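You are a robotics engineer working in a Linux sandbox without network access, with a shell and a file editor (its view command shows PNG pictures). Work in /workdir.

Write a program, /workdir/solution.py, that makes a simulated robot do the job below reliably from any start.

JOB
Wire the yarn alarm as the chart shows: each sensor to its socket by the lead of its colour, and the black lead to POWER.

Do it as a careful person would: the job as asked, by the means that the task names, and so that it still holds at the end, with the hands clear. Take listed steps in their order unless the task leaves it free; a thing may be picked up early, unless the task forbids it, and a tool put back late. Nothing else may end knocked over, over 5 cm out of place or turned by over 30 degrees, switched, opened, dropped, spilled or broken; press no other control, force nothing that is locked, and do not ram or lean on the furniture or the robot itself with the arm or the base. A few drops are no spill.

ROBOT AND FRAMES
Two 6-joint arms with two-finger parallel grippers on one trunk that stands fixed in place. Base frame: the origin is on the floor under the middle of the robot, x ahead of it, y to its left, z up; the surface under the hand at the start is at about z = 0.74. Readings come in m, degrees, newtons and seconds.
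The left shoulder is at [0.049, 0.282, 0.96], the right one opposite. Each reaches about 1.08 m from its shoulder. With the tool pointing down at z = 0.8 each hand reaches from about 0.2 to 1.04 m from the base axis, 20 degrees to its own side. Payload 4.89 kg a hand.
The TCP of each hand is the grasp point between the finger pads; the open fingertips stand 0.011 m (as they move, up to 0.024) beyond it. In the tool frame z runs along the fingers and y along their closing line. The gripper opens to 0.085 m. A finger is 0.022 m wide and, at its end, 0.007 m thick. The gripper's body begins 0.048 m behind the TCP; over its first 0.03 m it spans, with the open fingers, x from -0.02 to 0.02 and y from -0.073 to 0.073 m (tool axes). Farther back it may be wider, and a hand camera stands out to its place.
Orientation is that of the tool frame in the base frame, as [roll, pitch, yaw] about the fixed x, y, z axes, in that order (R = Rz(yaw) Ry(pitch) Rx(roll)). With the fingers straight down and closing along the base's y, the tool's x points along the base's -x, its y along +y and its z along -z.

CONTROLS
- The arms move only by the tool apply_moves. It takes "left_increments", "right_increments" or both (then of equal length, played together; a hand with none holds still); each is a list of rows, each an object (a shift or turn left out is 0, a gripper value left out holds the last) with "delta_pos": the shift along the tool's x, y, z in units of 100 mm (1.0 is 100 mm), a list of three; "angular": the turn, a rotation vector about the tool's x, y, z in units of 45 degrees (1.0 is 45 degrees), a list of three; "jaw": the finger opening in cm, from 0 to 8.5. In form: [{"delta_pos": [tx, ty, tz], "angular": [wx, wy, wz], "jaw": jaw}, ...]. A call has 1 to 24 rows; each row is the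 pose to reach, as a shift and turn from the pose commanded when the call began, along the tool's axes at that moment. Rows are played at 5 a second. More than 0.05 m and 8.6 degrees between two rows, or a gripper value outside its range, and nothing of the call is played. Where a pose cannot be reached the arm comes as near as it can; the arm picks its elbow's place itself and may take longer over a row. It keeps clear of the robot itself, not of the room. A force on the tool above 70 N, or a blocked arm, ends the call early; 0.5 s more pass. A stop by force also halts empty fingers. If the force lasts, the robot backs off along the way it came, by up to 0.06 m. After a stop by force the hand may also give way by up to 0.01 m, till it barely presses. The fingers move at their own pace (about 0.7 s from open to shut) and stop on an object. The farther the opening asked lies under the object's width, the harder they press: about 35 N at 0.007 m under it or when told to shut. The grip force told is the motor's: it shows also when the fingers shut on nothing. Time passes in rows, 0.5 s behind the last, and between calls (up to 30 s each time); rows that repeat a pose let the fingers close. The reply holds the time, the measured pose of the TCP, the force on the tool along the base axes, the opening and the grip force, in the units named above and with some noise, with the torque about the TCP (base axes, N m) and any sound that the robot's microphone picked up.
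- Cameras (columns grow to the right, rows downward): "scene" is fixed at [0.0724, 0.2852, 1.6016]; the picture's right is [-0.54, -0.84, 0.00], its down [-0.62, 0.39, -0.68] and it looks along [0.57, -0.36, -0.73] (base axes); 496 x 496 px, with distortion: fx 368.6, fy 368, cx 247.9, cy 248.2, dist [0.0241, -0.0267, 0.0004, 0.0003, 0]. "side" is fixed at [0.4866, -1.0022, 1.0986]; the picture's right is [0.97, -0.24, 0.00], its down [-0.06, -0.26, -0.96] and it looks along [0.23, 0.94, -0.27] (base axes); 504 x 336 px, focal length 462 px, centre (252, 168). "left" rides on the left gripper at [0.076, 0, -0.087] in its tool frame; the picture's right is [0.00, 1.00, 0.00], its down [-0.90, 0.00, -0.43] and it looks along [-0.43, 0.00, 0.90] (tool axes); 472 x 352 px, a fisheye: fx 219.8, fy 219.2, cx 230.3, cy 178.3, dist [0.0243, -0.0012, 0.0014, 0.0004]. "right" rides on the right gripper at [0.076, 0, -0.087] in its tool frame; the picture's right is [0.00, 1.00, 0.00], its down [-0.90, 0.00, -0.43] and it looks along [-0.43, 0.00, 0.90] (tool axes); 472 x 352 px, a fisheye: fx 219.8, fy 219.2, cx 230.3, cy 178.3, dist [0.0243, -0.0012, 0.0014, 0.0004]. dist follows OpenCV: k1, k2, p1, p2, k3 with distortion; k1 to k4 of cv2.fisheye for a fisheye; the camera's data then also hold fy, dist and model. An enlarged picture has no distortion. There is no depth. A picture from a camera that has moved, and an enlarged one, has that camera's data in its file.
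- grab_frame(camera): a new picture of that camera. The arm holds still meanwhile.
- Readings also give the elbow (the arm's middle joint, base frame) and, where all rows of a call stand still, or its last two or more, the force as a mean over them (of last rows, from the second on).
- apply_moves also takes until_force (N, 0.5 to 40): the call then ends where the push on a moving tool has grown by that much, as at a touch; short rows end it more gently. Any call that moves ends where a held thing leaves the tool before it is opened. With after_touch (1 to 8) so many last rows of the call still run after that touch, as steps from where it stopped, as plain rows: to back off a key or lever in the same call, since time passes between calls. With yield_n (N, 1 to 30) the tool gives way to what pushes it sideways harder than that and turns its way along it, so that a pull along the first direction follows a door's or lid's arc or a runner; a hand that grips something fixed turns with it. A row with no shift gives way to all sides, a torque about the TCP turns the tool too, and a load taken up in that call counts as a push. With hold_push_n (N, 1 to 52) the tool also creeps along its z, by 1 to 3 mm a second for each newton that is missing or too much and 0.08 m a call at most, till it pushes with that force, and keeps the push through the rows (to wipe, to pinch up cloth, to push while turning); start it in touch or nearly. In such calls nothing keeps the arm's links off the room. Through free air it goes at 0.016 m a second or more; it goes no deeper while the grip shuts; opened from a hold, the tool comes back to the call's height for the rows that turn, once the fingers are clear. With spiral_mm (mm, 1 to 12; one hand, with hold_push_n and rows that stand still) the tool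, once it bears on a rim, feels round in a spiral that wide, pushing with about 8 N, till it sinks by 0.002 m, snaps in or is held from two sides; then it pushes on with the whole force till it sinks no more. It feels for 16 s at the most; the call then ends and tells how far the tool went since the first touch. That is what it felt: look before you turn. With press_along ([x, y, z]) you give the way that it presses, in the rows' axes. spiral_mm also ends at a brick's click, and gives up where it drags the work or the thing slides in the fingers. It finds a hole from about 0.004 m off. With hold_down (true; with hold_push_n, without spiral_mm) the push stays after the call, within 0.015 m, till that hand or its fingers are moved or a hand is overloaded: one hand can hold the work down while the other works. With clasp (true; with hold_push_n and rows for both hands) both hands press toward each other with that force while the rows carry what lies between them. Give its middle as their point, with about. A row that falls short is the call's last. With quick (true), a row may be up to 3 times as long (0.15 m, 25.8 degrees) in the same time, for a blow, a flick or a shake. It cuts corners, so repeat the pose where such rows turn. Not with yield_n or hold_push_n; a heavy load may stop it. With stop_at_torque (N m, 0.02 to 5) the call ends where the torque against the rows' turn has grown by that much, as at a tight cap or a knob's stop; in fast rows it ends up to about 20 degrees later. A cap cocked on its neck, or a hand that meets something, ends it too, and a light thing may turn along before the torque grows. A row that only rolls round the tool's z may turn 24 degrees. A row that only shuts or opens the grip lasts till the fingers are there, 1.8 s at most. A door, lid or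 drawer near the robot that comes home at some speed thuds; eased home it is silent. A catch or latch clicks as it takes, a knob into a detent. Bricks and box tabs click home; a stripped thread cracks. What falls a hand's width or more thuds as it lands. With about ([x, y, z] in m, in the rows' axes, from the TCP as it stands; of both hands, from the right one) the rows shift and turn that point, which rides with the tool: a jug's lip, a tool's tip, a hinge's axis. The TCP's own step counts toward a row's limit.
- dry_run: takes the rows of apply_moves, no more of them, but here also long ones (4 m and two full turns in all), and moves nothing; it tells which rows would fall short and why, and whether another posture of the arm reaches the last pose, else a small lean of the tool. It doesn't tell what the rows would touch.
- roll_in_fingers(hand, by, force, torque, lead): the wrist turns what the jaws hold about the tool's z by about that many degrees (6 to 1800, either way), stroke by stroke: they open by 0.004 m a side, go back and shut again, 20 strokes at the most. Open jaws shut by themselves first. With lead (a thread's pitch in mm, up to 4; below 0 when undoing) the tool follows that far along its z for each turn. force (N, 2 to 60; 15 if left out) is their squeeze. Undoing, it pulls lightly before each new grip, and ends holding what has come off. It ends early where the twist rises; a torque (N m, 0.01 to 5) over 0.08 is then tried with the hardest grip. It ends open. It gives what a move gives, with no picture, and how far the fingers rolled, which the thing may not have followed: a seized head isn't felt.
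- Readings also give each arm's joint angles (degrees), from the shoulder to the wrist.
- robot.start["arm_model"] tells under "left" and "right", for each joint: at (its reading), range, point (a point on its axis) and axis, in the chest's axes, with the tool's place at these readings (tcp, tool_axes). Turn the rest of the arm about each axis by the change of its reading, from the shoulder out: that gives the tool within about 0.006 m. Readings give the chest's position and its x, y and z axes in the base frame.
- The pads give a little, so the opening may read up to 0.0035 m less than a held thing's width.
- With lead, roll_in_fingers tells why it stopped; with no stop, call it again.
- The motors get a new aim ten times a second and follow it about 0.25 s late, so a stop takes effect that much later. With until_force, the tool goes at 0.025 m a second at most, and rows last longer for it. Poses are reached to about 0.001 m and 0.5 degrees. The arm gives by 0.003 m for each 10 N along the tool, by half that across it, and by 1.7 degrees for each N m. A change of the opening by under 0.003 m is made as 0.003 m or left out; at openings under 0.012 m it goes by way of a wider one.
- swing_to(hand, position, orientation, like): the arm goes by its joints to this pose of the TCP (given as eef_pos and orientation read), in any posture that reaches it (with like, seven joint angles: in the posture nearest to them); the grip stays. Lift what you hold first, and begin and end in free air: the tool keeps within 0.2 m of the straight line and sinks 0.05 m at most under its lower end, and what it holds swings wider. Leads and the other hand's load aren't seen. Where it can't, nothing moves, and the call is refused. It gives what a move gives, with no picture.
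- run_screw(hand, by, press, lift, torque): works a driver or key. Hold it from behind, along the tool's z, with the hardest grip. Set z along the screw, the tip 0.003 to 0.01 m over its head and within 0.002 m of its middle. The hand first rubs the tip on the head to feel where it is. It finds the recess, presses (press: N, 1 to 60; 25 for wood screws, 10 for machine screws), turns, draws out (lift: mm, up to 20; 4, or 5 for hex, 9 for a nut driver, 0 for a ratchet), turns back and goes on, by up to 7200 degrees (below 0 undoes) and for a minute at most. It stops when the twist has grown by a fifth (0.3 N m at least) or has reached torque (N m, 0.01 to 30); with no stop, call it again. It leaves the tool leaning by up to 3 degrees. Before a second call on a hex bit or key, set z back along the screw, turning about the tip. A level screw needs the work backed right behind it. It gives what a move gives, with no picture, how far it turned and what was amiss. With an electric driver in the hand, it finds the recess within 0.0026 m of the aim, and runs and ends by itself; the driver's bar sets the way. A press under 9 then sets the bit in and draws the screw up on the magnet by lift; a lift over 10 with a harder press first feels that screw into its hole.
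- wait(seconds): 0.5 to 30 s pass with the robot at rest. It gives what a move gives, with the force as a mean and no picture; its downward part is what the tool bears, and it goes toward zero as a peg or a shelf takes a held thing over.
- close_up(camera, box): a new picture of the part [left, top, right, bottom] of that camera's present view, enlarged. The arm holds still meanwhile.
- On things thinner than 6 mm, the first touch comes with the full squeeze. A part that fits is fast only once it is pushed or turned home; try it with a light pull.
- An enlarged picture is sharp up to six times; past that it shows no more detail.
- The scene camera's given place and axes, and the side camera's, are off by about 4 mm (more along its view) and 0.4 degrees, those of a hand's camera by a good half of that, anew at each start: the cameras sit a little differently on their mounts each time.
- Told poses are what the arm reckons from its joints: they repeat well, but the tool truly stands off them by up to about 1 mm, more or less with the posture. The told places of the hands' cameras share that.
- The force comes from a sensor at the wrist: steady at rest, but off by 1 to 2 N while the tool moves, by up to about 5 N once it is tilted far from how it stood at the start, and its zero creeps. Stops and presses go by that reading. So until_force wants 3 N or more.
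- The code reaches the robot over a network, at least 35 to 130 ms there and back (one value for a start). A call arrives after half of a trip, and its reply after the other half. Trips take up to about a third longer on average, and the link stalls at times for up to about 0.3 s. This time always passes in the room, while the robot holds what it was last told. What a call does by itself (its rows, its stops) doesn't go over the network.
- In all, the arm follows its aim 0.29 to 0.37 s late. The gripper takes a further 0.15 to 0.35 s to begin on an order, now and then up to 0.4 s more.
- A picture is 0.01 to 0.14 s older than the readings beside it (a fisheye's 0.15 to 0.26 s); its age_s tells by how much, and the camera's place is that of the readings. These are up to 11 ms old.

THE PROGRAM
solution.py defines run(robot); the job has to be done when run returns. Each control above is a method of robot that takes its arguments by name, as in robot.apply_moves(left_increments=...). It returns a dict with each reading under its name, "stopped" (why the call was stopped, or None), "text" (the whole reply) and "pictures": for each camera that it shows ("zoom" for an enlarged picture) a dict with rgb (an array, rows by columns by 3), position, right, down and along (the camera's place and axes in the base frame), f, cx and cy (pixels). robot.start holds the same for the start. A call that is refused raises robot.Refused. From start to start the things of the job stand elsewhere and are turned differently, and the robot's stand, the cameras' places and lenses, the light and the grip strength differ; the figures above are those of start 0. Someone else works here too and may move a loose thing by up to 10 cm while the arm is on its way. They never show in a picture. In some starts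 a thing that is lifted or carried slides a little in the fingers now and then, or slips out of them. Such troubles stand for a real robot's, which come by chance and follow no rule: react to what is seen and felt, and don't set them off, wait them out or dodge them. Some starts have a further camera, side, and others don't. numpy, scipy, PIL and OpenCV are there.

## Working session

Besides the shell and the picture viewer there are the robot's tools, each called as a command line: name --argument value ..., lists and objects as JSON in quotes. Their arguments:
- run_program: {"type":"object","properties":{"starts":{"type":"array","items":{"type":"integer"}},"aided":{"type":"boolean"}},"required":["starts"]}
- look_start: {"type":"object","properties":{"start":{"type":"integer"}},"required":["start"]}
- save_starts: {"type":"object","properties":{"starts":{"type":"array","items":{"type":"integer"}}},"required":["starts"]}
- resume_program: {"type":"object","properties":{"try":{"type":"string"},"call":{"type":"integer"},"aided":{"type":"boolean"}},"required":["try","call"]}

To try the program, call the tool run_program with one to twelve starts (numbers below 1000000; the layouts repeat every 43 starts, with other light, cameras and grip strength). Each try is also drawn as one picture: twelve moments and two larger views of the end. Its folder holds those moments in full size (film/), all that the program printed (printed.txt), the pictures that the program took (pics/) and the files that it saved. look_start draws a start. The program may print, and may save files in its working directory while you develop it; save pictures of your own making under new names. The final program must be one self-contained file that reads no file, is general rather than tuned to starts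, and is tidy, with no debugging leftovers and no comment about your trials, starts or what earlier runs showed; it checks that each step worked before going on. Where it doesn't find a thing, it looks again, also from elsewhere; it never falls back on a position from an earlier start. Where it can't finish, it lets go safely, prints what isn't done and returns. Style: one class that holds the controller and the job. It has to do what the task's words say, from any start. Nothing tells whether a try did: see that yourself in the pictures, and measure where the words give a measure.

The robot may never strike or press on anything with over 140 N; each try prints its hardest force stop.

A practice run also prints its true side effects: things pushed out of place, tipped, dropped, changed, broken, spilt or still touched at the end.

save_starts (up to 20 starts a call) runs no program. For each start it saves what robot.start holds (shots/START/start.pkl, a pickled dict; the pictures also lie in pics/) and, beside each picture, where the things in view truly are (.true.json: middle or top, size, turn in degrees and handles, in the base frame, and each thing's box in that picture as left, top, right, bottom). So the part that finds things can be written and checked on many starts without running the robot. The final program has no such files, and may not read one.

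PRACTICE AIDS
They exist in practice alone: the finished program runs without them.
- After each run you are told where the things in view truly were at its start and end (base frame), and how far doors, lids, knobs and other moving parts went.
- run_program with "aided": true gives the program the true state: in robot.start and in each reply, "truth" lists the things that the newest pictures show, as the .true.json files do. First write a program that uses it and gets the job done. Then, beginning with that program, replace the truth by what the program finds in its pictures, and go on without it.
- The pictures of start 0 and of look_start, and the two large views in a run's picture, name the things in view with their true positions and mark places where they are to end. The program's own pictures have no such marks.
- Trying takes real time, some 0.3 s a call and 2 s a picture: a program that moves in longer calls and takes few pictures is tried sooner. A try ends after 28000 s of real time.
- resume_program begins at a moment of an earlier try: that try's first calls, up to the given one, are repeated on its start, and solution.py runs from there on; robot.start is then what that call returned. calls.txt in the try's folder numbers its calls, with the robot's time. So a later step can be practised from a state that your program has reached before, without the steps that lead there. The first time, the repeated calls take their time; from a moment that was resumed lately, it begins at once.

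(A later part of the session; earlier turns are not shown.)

```bash
cd /workdir && cat src/c_vis.py
```

```text
# ------------------------------------------------------------------------------------------ vision

def ramp(value, middle, width):
    return np.clip((value - middle) / width + 0.5, 0, 1).astype(np.float32)


def grey(pic):
    return pic["rgb"].astype(np.float32).mean(2)


def likeness(pic, colour, printed=False):
    """How much each pixel looks like a lead (or small print) of this colour, from 0 to 1."""
    rgb = cv2.GaussianBlur(pic["rgb"].astype(np.float32) / 255, (0, 0), max(0.6, pic["f"] / 800))
    hue, saturation, value = cv2.split(cv2.cvtColor(rgb, cv2.COLOR_RGB2HSV))
    if colour == "black":
        dark = ramp(-value / np.percentile(value, 70), -0.62, 0.2) * ramp(-saturation * value, -0.12, 0.06)
        warmth = cv2.GaussianBlur(rgb[..., 0] - rgb[..., 2], (0, 0), 1.0) / (value + 0.03)
        return dark if printed else dark * ramp(-warmth, -0.11, 0.1)
    middle, tolerance, *least = COLOURS[colour]
    off = np.abs((hue - middle + 180) % 360 - 180)
    return ramp(-off, -tolerance, 6) * ramp(saturation, least[printed], 0.12) * ramp(saturation * value, 0.022, 0.02)


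def row_of(middle, yaw, pitch, count):
    """Places of a row of evenly spaced things, from the robot's left to its right."""
    return middle + np.outer((count - 1) / 2 - np.arange(count), heading(yaw + 90)) * pitch


def find_labels(pic, height):
    """The row of coloured sensor labels: its middle, its yaw and its colours from the left, or None."""
    maps, step, best = [likeness(pic, c, True) for c in COLOURS], 0.002, (0.0,)
    pitch = int(round(SENSOR_PITCH / step))
    for yaw in range(-20, 21, 2):
        plane = grid(np.array([0.8, 0, height]), heading(yaw), heading(yaw - 90), span(0.3, step), span(0.5, step))
        fill = np.array([cv2.blur(sample(pic, m, plane), (21, 7)) for m in maps])
        row = np.array([np.roll(fill, (2 - k) * pitch, 2) for k in range(5)])
        score = np.minimum(np.sqrt(row.max(0)).sum(0), np.sqrt(row.max(1)).sum(0))
        i, j = np.unravel_index(score.argmax(), score.shape)
        if score[i, j] > best[0]:
            best = (score[i, j], plane[i, j], yaw, row[:, :, i, j])
    if best[0] < 2.5:
        return None
    return best[1], best[2], [list(COLOURS)[k] for k in linear_sum_assignment(-best[3])[1]]


def hole_contrast(pic, plane, step):
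    """For each point of a level grid, how much darker it is than an even ring round it."""
    image = sample(pic, grey(pic), plane)
    r = np.hypot(*np.meshgrid(span(0.005, step), span(0.005, step)))
    core, ring = (r < 0.002) * 1.0, ((r > 0.0036) & (r < 0.005)) * 1.0
    inside = cv2.filter2D(image, -1, core / core.sum())
    around = cv2.filter2D(image, -1, ring / ring.sum())
    uneven = np.sqrt(np.maximum(cv2.filter2D(image * image, -1, ring / ring.sum()) - around ** 2, 0))
    return (around - inside - 2 * uneven) / (around + 1), image, inside, around


def find_hole(pic, guess, reach=0.006):
    """The middle of the dark hole near a guessed place, in the level plane through it, or None."""
    step = 0.00025
    plane = grid(guess, heading(0), heading(90), span(reach + 0.006, step), span(reach + 0.006, step))
    if not in_view(pic, plane).all():
        return None
    contrast, image, inside, around = hole_contrast(pic, plane, step)
    contrast[np.linalg.norm(plane - guess, axis=-1) > reach] = -1
    at = np.unravel_index(contrast.argmax(), contrast.shape)
    if contrast[at] < 0.12:
        return None
    weight = np.clip(0.7 * around[at] + 0.3 * inside[at] - image, 0, None)
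    weight *= np.linalg.norm(plane - plane[at], axis=-1) < 0.0036
    return (plane * weight[..., None]).sum((0, 1)) / weight.sum()


def find_hole_row(pic, middle, yaw, pitch, count):
    """Middle and yaw of the row of holes near a guess, or None."""
    step, best = 0.0005, (0.0,)
    for angle in yaw + span(4, 0.5):
        plane = grid(middle, heading(angle), heading(angle - 90), span(0.02, step), span(0.17, step))
        contrast = cv2.dilate(np.clip(hole_contrast(pic, plane, step)[0], 0, 0.3), np.ones((3, 3)))
        columns = plane.shape[1] // 2 + span(0.018 / step, 1)
        score = sum(contrast[:, columns + int(round((k - (count - 1) / 2) * pitch / step))] for k in range(count))
        score = cv2.GaussianBlur(score, (0, 0), 1.5)
        i, j = np.unravel_index(score.argmax(), score.shape)
        if score[i, j] > best[0]:
            best = (score[i, j], plane[i, columns[j]], angle)
    return best[1:] if best[0] > 0.1 * count else None


def chart_axes(yaw):
    """Directions to the right along the chart and up its face."""
    t = np.radians(CHART_LEAN)
    return heading(yaw - 90), heading(yaw) * np.sin(t) + UP * np.cos(t)


def find_chart(pic, guess, yaw, reach, turn):
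    """The chart's foot, its yaw and its rows' colours from the top, by its coloured lines, or None."""
    names = [*COLOURS, "black"]
    maps = [cv2.GaussianBlur(likeness(pic, c, True), (0, 0), pic["f"] * 0.005) for c in names]

    def lines(feet, angle):
        right, up = chart_axes(angle)
        points = grid(np.zeros(3), up, right, CHART_ROWS, np.linspace(-0.5, 0.5, 13) * CHART_LINE)
        on, off = (feet[:, None] + (points + up * lift).reshape(-1, 3) for lift in (0, -0.009))
        fill = [np.maximum(sample(pic, m, on) - sample(pic, m, off), 0) for m in maps]
        return np.array(fill).reshape(6, len(feet), 6, -1).mean(3)

    def score(feet, angle):
        return lines(feet, angle).max(2).sum(0)

    feet = grid(guess, heading(0), heading(90), span(reach, 0.005), span(reach, 0.02)).reshape(-1, 3)
    tried = [(score(feet, angle), angle) for angle in yaw + span(turn, 3)]
    scores, angle = max(tried, key=lambda t: t[0].max())
    foot = feet[scores.argmax()]
    fit = minimize(lambda v: -score((foot + [v[0] / 200, v[1] / 100, 0])[None], angle + v[2])[0], np.zeros(3),
                   method="Nelder-Mead", options={"initial_simplex": np.vstack([np.zeros(3), np.eye(3)])}).x
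    foot, angle = foot + [fit[0] / 200, fit[1] / 100, 0], angle + fit[2]
    fill = lines(foot[None], angle)[:, 0].T
    order = linear_sum_assignment(-fill)[1]
    if np.sort(fill[np.arange(6), order])[1] < 0.15:
        return None
    return foot, angle, [names[k] for k in order]


def white_balance(pic, height):
    """Gains that give the table, which fills most of the picture, the same pale tint in any camera."""
    plane = grid(np.array([0.85, 0, height]), heading(0), heading(90), span(0.15, 0.005), span(0.45, 0.005))
    rgb = sample(pic, pic["rgb"].astype(np.float32), plane).reshape(-1, 3)
    rgb = rgb[rgb.min(1) > 40]
    gains = np.array(TABLE_TINT) / np.median(rgb / rgb[:, 1:2], 0)
    return (gains / gains.max()).astype(np.float32)


def glyph(pic, middle, right, up, half_width):
    """The dark print round a point of a plane, scaled to one height, as a unit vector, or None."""
    step = 0.0004
    plane = grid(middle, -up, right, span(0.015, step), span(half_width, step))
    if not in_view(pic, plane).all():
        return None
    image = cv2.GaussianBlur(sample(pic, grey(pic), plane), (0, 0), 0.8)
    paper, darkest = np.percentile(image, 75), np.percentile(image[15:-15], 1)
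    ink = np.clip((paper - image) / max(paper - darkest, 1), 0, 1)
    _, labels, boxes, _ = cv2.connectedComponentsWithStats((ink > 0.5).astype(np.uint8))
    level = len(ink) / 2
    parts = [k for k, (_, y, _, h, area) in enumerate(boxes)
             if k and y + 3 < level < y + h - 3 and h < len(ink) - 4 and area > 40]
    if not parts:
        return None
    ys, xs = np.nonzero(np.isin(labels, parts))
    scale = 24 / (np.ptp(ys) + 1)
    shift = np.array([24, 16]) - scale * np.array([xs.min() + xs.max(), ys.min() + ys.max()]) / 2
    ink *= cv2.dilate(np.isin(labels, parts).astype(np.uint8), np.ones((3, 3)))
    shape = cv2.warpAffine(ink, np.array([[scale, 0, shift[0]], [0, scale, shift[1]]]), (48, 32))
    shape = cv2.GaussianBlur(shape, (0, 0), 1.2).ravel()
    return unit(shape - shape.mean())


def find_plugs(pic, colour, plane, allowed=1.0, angles=range(0, 360, 10)):
    """Plugs that lie in the plane of a grid, best first: score, barrel's front and axis of each.

    The angles are those of the pin, from the grid's first direction toward its second.
    """
    first, second = plane[1, 0] - plane[0, 0], plane[0, 1] - plane[0, 0]
    step = np.linalg.norm(first)
    dark = sample(pic, likeness(pic, "black", True), plane)
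    tint = dark if colour == "black" else sample(pic, likeness(pic, colour), plane)
    x, y = np.meshgrid(span(0.028, step), span(0.028, step), indexing="ij")
    turns, scores = heading(np.array(angles, float)), []
    for c, s, _ in turns:
        along, across = x * c + y * s, np.abs(y * c - x * s)

        def mean(image, back, front, inner, outer):
            kernel = ((along > back) & (along < front) & (across >= inner) & (across < outer)).astype(np.float32)
            return cv2.filter2D(image, -1, kernel / kernel.sum(), borderType=cv2.BORDER_CONSTANT)

        score = mean(tint, -0.012, 0.012, 0, 0.0055) - 0.7 * mean(tint, -0.012, 0.012, 0.009, 0.013)
        score -= 0.5 * mean(tint, 0.016, 0.024, 0, 0.006)
        boot = mean(dark, -0.022, -0.015, 0, 0.0025) - mean(dark, 0.016, 0.026, 0, 0.0025)
        scores.append(score + 0.4 * boot * np.clip(score * 2, 0, 1))
    best, found = np.max(scores, 0) * allowed * in_view(pic, plane), []
    while len(found) < 4 and best.max() > 0.7:
        at = np.unravel_index(best.argmax(), best.shape)
        c, s, _ = turns[np.argmax([score[at] for score in scores])]
        axis, side = (first * c + second * s) / step, (second * c - first * s) / step
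        found.append((float(best[at]), plane[at] + axis * BARREL_LENGTH / 2, axis))
        best[np.hypot((plane - plane[at]) @ axis / 0.024, (plane - plane[at]) @ side / 0.011) < 1] = 0
    return found


def barrel_outline(front, axis, eye, with_back):
    """Points on a barrel's outline as seen from the eye, and the outline's normals there."""
    view = unit(eye - front + axis * BARREL_LENGTH / 2)
    side = unit(np.cross(axis, view))
    near = np.cross(side, axis)
    facing, rim = np.sign(axis @ view), BARREL_RADIUS - 0.0008
    points, tangents, outward = [], [], []
    for sign in (-1, 1):
        for back in OUTLINE_STEPS:
            points.append(front - axis * back + sign * side * BARREL_RADIUS)
            tangents.append(axis)
            outward.append(sign * side)
    arcs = [(front, axis, -facing * rim, rim, (-50, -42, -34, 34, 42, 50))]
    if with_back:
        bulge = 0.0038 if facing < 0 else rim
        arcs.append((front - axis * BARREL_LENGTH, -axis, bulge, bulge, (-25, -15, -5, 5, 15, 25)))
    for middle, out, bulge, radius, angles in arcs:
        for a in np.radians(angles):
            points.append(middle + side * radius * np.sin(a) + near * bulge * np.cos(a))
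            tangents.append(side * radius * np.cos(a) - near * bulge * np.sin(a))
            outward.append(out)
    normals = unit(np.cross(np.array(points) - eye, tangents))
    return np.array(points), normals * np.sign((normals * outward).sum(1))[:, None]


def fit_plug(pics, colour, front, axis, doubt, tilt_doubt, reach=0.005, frame=np.eye(3)):
    """Fit a barrel to its outline in some pictures, beginning at a guess.

    doubt is the guess's error along the frame's axes (m), tilt_doubt that of its axis about them (rad).
    Gives the barrel's front, its axis and the share of the outline that the worst picture shows.
    """
    maps = [-1.5 * np.log(grey(pic) + 10) if colour == "black" else likeness(pic, colour) for pic in pics]
    first_middle, first_axis = front - axis * BARREL_LENGTH / 2, axis
    middle, swell, step, shown = first_middle.copy(), np.zeros(2), 0.0001, 0.0
    ribbed = np.tile((OUTLINE_STEPS > 0.005) & (OUTLINE_STEPS < 0.022), 2)
    for window in (reach, reach, reach / 2, 0.002, 0.0015, 0.001):
        rows, gaps, trust = [], [], []
        offsets = span(window + 0.001, step)
        for pic, tint in zip(pics, maps):
            points, normals = barrel_outline(middle + axis * BARREL_LENGTH / 2, axis, pic["position"], colour != "black")
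            profiles = sample(pic, tint, points[:, None] + offsets[None, :, None] * normals[:, None])
            kernel = np.concatenate([np.linspace(0.5, 1.5, 10), [0], -np.linspace(1.5, 0.5, 10)])[None] / 10
            edges = cv2.filter2D(profiles, -1, kernel)[:, 10:-10]
            at = (edges * (1 - 0.3 * (offsets[10:-10] / window) ** 2)).argmax(1)
            widening = np.column_stack([np.ones(len(at)), np.append(ribbed, np.zeros(len(at) - len(ribbed)))])
            gaps.append(offsets[10 + at] - widening @ swell)
            trust.append((edges[np.arange(len(at)), at] > 0.3) & in_view(pic, points))
            rows.append(np.column_stack([normals, np.cross(points - middle, normals), widening]))
        matrix, gap, good = np.vstack(rows), np.concatenate(gaps), np.concatenate(trust)
        prior = block_diag((frame / doubt).T, (frame / tilt_doubt).T, np.eye(2) / 0.0003)
        back = np.concatenate([first_middle - middle, np.cross(axis, first_axis), 0.0002 - swell])
        change = np.zeros(8)
        for spread in (window, window / 2, window / 4, window / 4):
            weight = good / np.hypot(1, (gap - matrix @ change) / spread) / 0.0003
            change = np.linalg.lstsq(np.vstack([matrix * weight[:, None], prior]),
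                                     np.concatenate([gap * weight, prior @ back]), rcond=None)[0]
        middle, axis, swell = middle + change[:3], Rotation.from_rotvec(change[3:6]).apply(axis), swell + change[6:]
        shown = (good & (np.abs(gap - matrix @ change) < 0.0007)).reshape(len(pics), -1).mean(1).min()
    return middle + axis * BARREL_LENGTH / 2, axis, shown


def calibrate(sightings, rows):
    """Adjust both rows of holes and both cameras' mounts to all sightings of the holes.

    sightings holds hand, picture, hole numbers and pixels for each view; rows holds middle and yaw
    of the sockets and of the sensors. Gives the eleven holes and each hand's mount error.
    """
    def unpack(v):
        holes = np.vstack([row_of(middle + v[4 * k:4 * k + 3] * 0.02, yaw + 5 * v[4 * k + 3], pitch, count)
                           for k, ((middle, yaw), pitch, count)
                           in enumerate(zip(rows, (SOCKET_PITCH, SENSOR_PITCH), (6, 5)))])
        mounts = v[8:20].reshape(2, 6) * np.repeat([0.002, 0.004], 3)
        return holes + v[20:53].reshape(11, 3) * 0.0001, dict(zip(HANDS, mounts)), v[53:].reshape(-1, 3) * 0.0004

    def misfit(v):
        holes, mounts, shifts = unpack(v)
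        errors = [(project(remounted(pic, mounts[hand]), holes[numbers] + shift) - pixels).ravel() / pic["f"] / 0.0005
                  for (hand, pic, numbers, pixels), shift in zip(sightings, shifts)]
        return np.concatenate([*errors, v])

    return unpack(least_squares(misfit, np.zeros(53 + 3 * len(sightings)), loss="soft_l1").x)[:2]
```

```bash
cd /workdir && cat src/d_ctl.py
```

```text
# ------------------------------------------------------------------------------------- the program

class YarnAlarmWirer:
    """Controller and job. A step that fails raises RuntimeError, and the job goes on from what it then finds."""

    def __init__(self, robot):
        self.robot, self.now = robot, robot.start
        self.arms = {hand: self.measure_arm(hand) for hand in HANDS}
        self.cameras = {hand: self.camera_in_tool(hand) for hand in HANDS}
        self.mounts = {hand: np.zeros(6) for hand in HANDS}
        self.gains = {}
        self.table = TABLE_HEIGHT
        self.origin, self.yaw, self.chart = None, 0.0, None
        self.holes = {}  # (colour, "sensor" or "socket") -> mouth of the hole
        self.seated = set()  # keys of the holes that hold their plug
        self.proud = set()  # keys of the holes whose plug has come part of the way out
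        self.popped = False  # whether a plug was heard to come out since the last inspection
        self.held = {}  # hand -> front and axis of its plug, in the tool's axes
        self.spoilt = set()  # hands whose grip has proved unfit for plugging in
        self.overviews = {}  # hand -> its last picture of its side of the table

    # ------------------------------------------------------------------------------------ arms

    def pose(self, hand):
        turn = Rotation.from_euler("xyz", self.now[f"{hand}_orientation"], degrees=True)
        return np.array(self.now[f"{hand}_eef_pos"]), turn.as_matrix()

    def force(self, hand):
        return np.array(self.now.get(f"{hand}_mean force", self.now[f"{hand}_wrist_force"]))

    def measure_arm(self, hand):
        model, chest = self.now["arm_model"][hand], np.array(self.now["chest position"])
        points, axes = np.array(model["point"]) + chest, np.array(model["axis"])
        length = sum(np.linalg.norm(np.cross(points[b] - points[a], axes[1])) for a, b in ((1, 3), (3, 4)))
        return {"base": points[0], "length": length, "offset": (points[5] - points[0]) @ axes[1],
                "link": abs((points[6] - points[5]) @ axes[5]),
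                "tool": abs((model["tcp"] + chest - points[5]) @ axes[6])}

    def wrist(self, hand, position, fingers):
        """The three wrist joints, from the tool back, and the direction of the link between the first two."""
        arm = self.arms[hand]
        last = position - arm["tool"] * fingers
        out = last - arm["base"]
        across = heading(azimuth_of(out) + 90 - np.degrees(np.arcsin(arm["offset"] / np.hypot(*out[:2]))))
        link = unit(np.cross(fingers, across))
        middle = last - arm["link"] * link
        return np.array([last, middle, middle - arm["offset"] * across]), link

    def spin(self, hand, position, axes):
        """The last joint's angle (rad) at a pose."""
        link = self.wrist(hand, position, axes[:, 2])[1]
        return np.arctan2(np.cross(axes[:, 0], link) @ axes[:, 2], -link @ axes[:, 0])

    def reaches(self, hand, position, axes):
        arm, first = self.arms[hand], self.wrist(hand, position, axes[:, 2])[0][2]
        stretch = np.linalg.norm(first - arm["base"]) / arm["length"]
        return 0.3 < stretch < 0.975 and abs(self.spin(hand, position, axes)) < np.radians(165)

    def between(self, hand, start, goal, share):
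        """A pose on the way from one to another, such that the last joint keeps off its stops."""
        position = start[0] + (goal[0] - start[0]) * share
        fingers = unit(start[1][:, 2] * (1 - share) + goal[1][:, 2] * share)
        spin = self.spin(hand, *start) * (1 - share) + self.spin(hand, *goal) * share
        link = self.wrist(hand, position, fingers)[1]
        x = -link * np.cos(spin) - np.cross(fingers, link) * np.sin(spin)
        return position, np.stack([x, np.cross(fingers, x), fingers], 1)

    def play(self, rows, **options):
        """Play rows for one hand or both, and make sure that held plugs are still held."""
        self.now = self.robot.apply_moves(**{f"{hand}_increments": r for hand, r in rows.items()}, **options)
        self.popped |= "pop" in str(self.now.get("heard"))
        lost = [hand for hand in self.held if self.now[f"{hand}_opening"] < 0.009]
        for hand in lost:
            del self.held[hand]
        if lost:
            raise RuntimeError(f"the plug has left the {lost[0]} hand")

    def move(self, goals, pace=0.045, jaw=None, rest=0, **options):
        """Take the hands smoothly to their poses; false if a force ended the move on the way."""
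        starts = {hand: self.pose(hand) for hand in goals}
        count = 1.0
        for hand, goal in goals.items():
            way = [self.between(hand, starts[hand], goal, share)[1] for share in np.linspace(0, 1, 11)]
            turn = 10 * max(Rotation.from_matrix(a.T @ b).magnitude() for a, b in zip(way, way[1:]))
            count = max(count, np.linalg.norm(goal[0] - starts[hand][0]) / pace, np.degrees(turn) / 7.5)
        calls = int(np.ceil(count / 15))
        count = int(np.ceil(1.25 * count / calls))
        eased = np.cumsum(np.minimum(np.minimum(np.arange(count), np.arange(count)[::-1]) + 0.5, count / 5))
        for call in range(calls):
            rows = {hand: [] for hand in goals}
            for hand, goal in goals.items():
                here, axes = self.pose(hand)
                for share in (call + eased / eased[-1]) / calls:
                    position, turned = self.between(hand, starts[hand], goal, share)
                    row = {"delta_pos": (axes.T @ (position - here) * 10).tolist(),
                           "angular": (Rotation.from_matrix(axes.T @ turned).as_rotvec(degrees=True) / 45).tolist()}
                    rows[hand].append(row if jaw is None or hand in self.held else {**row, "jaw": jaw})
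                rows[hand] += rows[hand][-1:] * (rest if call == calls - 1 else 0)
            self.play(rows, **options)
            if self.now["stopped"]:
                return False
        return True

    def go(self, goals, within=0.01, **options):
        """Move through free air and make sure that the hands arrive."""
        for _ in range(3):
            if not self.move(goals, **options):
                self.settle()
                raise RuntimeError("a hand was stopped on its way")
            miss = max(np.linalg.norm(self.pose(hand)[0] - goal[0]) for hand, goal in goals.items())
            if miss < within:
                return
        if miss > max(within, 0.003):
            raise RuntimeError("a hand does not reach its place")

    def shift(self, hand, by, **options):
        position, axes = self.pose(hand)
        return self.move({hand: (position + by, axes)}, **options)

    def settle(self, seconds=0.6):
        self.play({hand: [{}] * min(int(seconds * 5), 24) for hand in HANDS})

    def open(self, hand, jaw):
        self.held.pop(hand, None)
        self.play({hand: [{"jaw": jaw}] * 4})

    def shut(self, hand, front, axis):
        """Shut the fingers on the plug at this place and make sure that they hold just that."""
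        self.play({hand: [{"jaw": 0.0}] * 5})
        if not 0.0105 < self.now[f"{hand}_opening"] < 0.0145:
            self.open(hand, 3.0)
            raise RuntimeError("the fingers did not shut on a plug")
        position, axes = self.pose(hand)
        self.held[hand] = (axes.T @ (front - position) * [1, 0, 1], unit(axes.T @ axis * [1, 0, 1]))
        self.spoilt.discard(hand)

    # ------------------------------------------------------------------------------- clearance

    def place(self, ahead, left, height=0.0):
        """A point given from the middle of the socket row, at a height over the table."""
        return self.origin + heading(self.yaw) * ahead + heading(self.yaw + 90) * left + UP * height

    def distance(self, points, but=None):
        """How far points are from the box, the sensors, the adaptor, the seated plugs and the chart."""
        axes = np.stack([heading(self.yaw), heading(self.yaw + 90), UP], 1)
        blocks = [((-0.004, 0, 0), (0.038, 0.139, BOX_HEIGHT)), ((0, 0, 0), (0.012, 0.16, 0.005)),
                  ((0.115, 0, 0), (0.032, 0.158, SENSOR_HEIGHT)), ((0.107, 0, 0), (0.02, 0.19, 0.006)),
                  ((0.267, -0.3, 0), (0.04, 0.024, 0.032))]
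        blocks += [((self.holes[key] - self.origin) @ axes, (0.007, 0.007, 0.04)) for key in self.seated - {but}]
        local = (points - self.origin) @ axes
        gaps = [np.abs(local - middle) - half for middle, half in blocks]
        if self.chart:
            right, up = chart_axes(self.chart[1])
            local = (points - self.chart[0]) @ np.stack([right, up, np.cross(up, right)], 1)
            gaps.append(np.abs(local - [0, CHART_HEIGHT / 2, 0.03]) - [CHART_WIDTH / 2, CHART_HEIGHT / 2, 0.04])
        return np.min([np.linalg.norm(np.maximum(gap, 0), axis=-1) for gap in gaps], 0)

    def clearance(self, hand, position, axes, jaw, but=None):
        """The least gap between the hand at a pose and the things on the table."""
        half = jaw / 200
        balls = [(0, 0, -0.1, 0.042), (0, 0, -0.14, 0.042), (0, 0, -0.19, 0.048)]
        for side in (-1, 1):
            balls += [(x, side * 0.01, z, r) for x, z, r in
                      ((0.078, -0.102, 0.022), (-0.053, -0.096, 0.016), (-0.053, -0.112, 0.016))]
            balls += [(x, side * (half + y), z, r) for x in (-0.007, 0.007)
                      for y, z, r in ((0.004, 0.02, 0.004), (0.007, 0.0, 0.007))]
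            balls += [(0, side * (half + 0.018), -0.03, 0.018), (0, side * (half + 0.022), -0.065, 0.02)]
        balls = np.array(balls)
        middles = np.vstack([position + balls[:, :3] @ axes.T, self.wrist(hand, position, axes[:, 2])[0]])
        return (self.distance(middles, but) - np.append(balls[:, 3], [0.07] * 3)).min()

    def travel(self, goals, height=SAFE_HEIGHT, **options):
        """Move by way of a safe height over the table."""
        def raised(position, axes):
            return np.append(position[:2], max(position[2], self.table + height)), axes

        for way in ({hand: raised(*self.pose(hand)) for hand in goals}, {h: raised(*g) for h, g in goals.items()}):
            ends = [(way[hand][0], self.pose(hand)[0], goals[hand][0]) for hand in goals]
            if all(max(np.linalg.norm(e[0] - e[k]) for e in ends) > 0.01 for k in (1, 2)):
                self.go(way, pace=options.get("pace", 0.045))
        self.go(goals, **options)

    # --------------------------------------------------------------------------------- cameras

    def camera_in_tool(self, hand):
        pic, (position, axes) = self.now["pictures"][hand], self.pose(hand)
        return {**pic, "position": axes.T @ (pic["position"] - position),
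                **{key: axes.T @ pic[key] for key in ("right", "down", "along")}}

    def look(self, hand, points=None):
        """A corrected picture from a hand's camera, enlarged round the points if some are given."""
        if points is None:
            pic = self.robot.grab_frame(camera=hand)["pictures"][hand]
        else:
            (position, axes), camera = self.pose(hand), self.cameras[hand]
            pixels, size = project(camera, (np.array(points) - position) @ axes), camera["rgb"].shape[1::-1]
            half = np.clip(np.ptp(pixels, axis=0).max() / 2 + 8, 40, min(size) / 2 - 2)
            middle = np.clip((pixels.min(0) + pixels.max(0)) / 2, half + 1, np.array(size) - half - 1)
            box = [int(v) for v in (*(middle - half), *(middle + half))]
            pic = self.robot.close_up(camera=hand, box=box)["pictures"]["zoom"]
        pic = {**pic, **{key: np.array(pic[key], float) for key in ("position", "right", "down", "along")}}
        if hand not in self.gains:
            self.gains[hand] = white_balance(pic, self.table)
        return remounted({**pic, "rgb": pic["rgb"] * self.gains[hand]}, self.mounts[hand])

    def look_at_plug(self, hand, front, axis):
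        return self.look(hand, [front + axis * 0.02, front - axis * 0.045])

    def past_fingers(self, hand, points):
        """Which points the hand's open fingers leave in sight."""
        position, axes = self.pose(hand)
        x, _, z = np.moveaxis((points - position) @ axes - self.cameras[hand]["position"], -1, 0)
        return x > -0.6 * z

    def viewpoint(self, hand, target, distance, lean=0.0, azimuth=0.0):
        """A pose from which the camera sees the target, leaning from the arm's side as far as the reach needs."""
        outward = azimuth_of(target - self.arms[hand]["base"])
        for extra in range(0, 41, 5):
            axes = Rotation.from_rotvec(heading(outward - 90) * np.radians(extra)).as_matrix() @ leaning(azimuth, lean)
            position = target - axes @ (unit(SIGHT) * distance + self.cameras[hand]["position"])
            if self.reaches(hand, position, axes):
                break
        return position, axes

    def home(self, hand):
        """The pose from which a hand overlooks its own side of the table."""
        return self.viewpoint(hand, self.place(0.07, SIDE[hand] * 0.32), 0.35)

    # ---------------------------------------------------------------------------------- survey

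    def survey(self):
        """Find the holes, true up the cameras on them, and read from the chart which lead goes where."""
        self.go({hand: (np.array([0.5, SIDE[hand] * 0.45, self.table + 0.3]), leaning(0, 0)) for hand in HANDS}, jaw=8.5)
        sensor_colours = self.find_rig()
        holes, numerals = self.measure_holes()
        for colour, hole in zip(sensor_colours, holes[6:]):
            self.holes[colour, "sensor"] = hole
        for colour, number in self.read_chart(numerals).items():
            self.holes[colour, "socket"] = holes[number]

    def find_rig(self):
        """Find the sensors and the chart roughly; gives the sensors' colours from the left."""
        for x, y, height in ((0.6, -0.02, 0.29), (0.52, -0.15, 0.36), (0.66, 0.1, 0.34)):
            self.go({"right": (np.array([x, y, self.table + height]), leaning(0, 40))}, within=0.03, rest=3)
            labels = find_labels(self.look("right"), self.table + SENSOR_HEIGHT)
            if labels:
                middle, self.yaw, colours = labels
                self.origin = middle + heading(self.yaw) * (LABEL_TO_HOLE - ROW_GAP) - UP * SENSOR_HEIGHT
                pic = self.look("right", [self.place(0.3, side * 0.28, 0.15) for side in (-1, 1)])
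                self.chart = find_chart(pic, self.place(0.27, 0), self.yaw, 0.2, 36)
                if self.chart:
                    return colours
        raise RuntimeError("the sensors or the chart were not found")

    def measure_holes(self):
        """Look at the holes from several sides with both hands; gives the holes and the box's numerals."""
        rows, sightings, nearest = None, [], None
        for hand in ("right", "left"):
            for distance, lean, azimuth in ((0.33, 0, 0), (0.22, 0, 0), (0.25, 0, 45), (0.25, 0, -45), (0.22, 25, -20)):
                view = self.viewpoint(hand, self.place(0.05, 0, 0.045), distance, lean, azimuth * SIDE[hand])
                self.go({hand: view}, within=0.03, rest=4)
                if hand not in self.gains:
                    self.look(hand)
                pic = self.look(hand, [self.place(x, y, 0.045) for x in (-0.04, 0.125) for y in (-0.15, 0.15)])
                if rows is None or None in rows:
                    rows = [find_hole_row(pic, self.place(0, 0, BOX_HEIGHT), self.yaw, SOCKET_PITCH, 6),
                            find_hole_row(pic, self.place(ROW_GAP, 0, SENSOR_HEIGHT), self.yaw, SENSOR_PITCH, 5)]
                    if None in rows:
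                        continue
                guesses = np.vstack([row_of(*rows[0], SOCKET_PITCH, 6), row_of(*rows[1], SENSOR_PITCH, 5)])
                found = {k: find_hole(pic, guess, 0.009) for k, guess in enumerate(guesses)}
                found = {k: hole for k, hole in found.items() if hole is not None}
                if len(found) >= 4:
                    sightings.append((hand, pic, list(found), project(pic, list(found.values()))))
            self.go({hand: self.home(hand)})
        if any(sum(s[0] == hand for s in sightings) < 2 for hand in HANDS):
            raise RuntimeError("the holes were not found")
        holes, self.mounts = calibrate(sightings, rows)
        self.origin = holes[:6].mean(0) - UP * BOX_HEIGHT
        self.table, self.yaw = self.origin[2], azimuth_of(holes[0] - holes[5]) - 90
        ahead, right = heading(self.yaw), heading(self.yaw - 90)
        numerals = [[glyph(remounted(pic, self.mounts[hand]), hole - ahead * 0.025, right, ahead, 0.018)
                     for hand, pic, _, _ in sightings] for hole in holes[:6]]
        return holes, [[shape for shape in shapes if shape is not None] for shapes in numerals]

    def read_chart(self, numerals):
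        """Each colour's socket, counted from the left. The socket without a numeral is POWER."""
        for hand, distance, lean in (("right", 0.36, 45), ("left", 0.36, 45), ("right", 0.44, 35), ("left", 0.3, 50)):
            foot, yaw, _ = self.chart
            right, up = chart_axes(yaw)
            view = self.viewpoint(hand, foot + right * 0.05 + up * 0.135, distance, lean, yaw)
            self.go({hand: view}, within=0.05, rest=3)
            pic = self.look(hand, [foot + right * u + up * w for u in (-0.09, 0.17) for w in (0.02, 0.25)])
            self.go({hand: self.home(hand)})
            self.chart = find_chart(pic, foot, yaw, 0.06, 9) or self.chart
            foot, yaw, colours = self.chart
            right, up = chart_axes(yaw)
            printed = {colour: glyph(pic, foot + up * height + right * CHART_NUMERALS, right, up, 0.018)
                       for colour, height in zip(colours, CHART_ROWS) if colour != "black"}
            match = np.array([[max([0.0] + [a @ b for b in shapes if a is not None]) for shapes in numerals]
                              for a in printed.values()])
            lines, sockets = linear_sum_assignment(-match)
            if match[lines, sockets].min() > 0.88:
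                return {**dict(zip(printed, sockets)), "black": (set(range(6)) - set(sockets)).pop()}
        raise RuntimeError("the chart could not be read")
```

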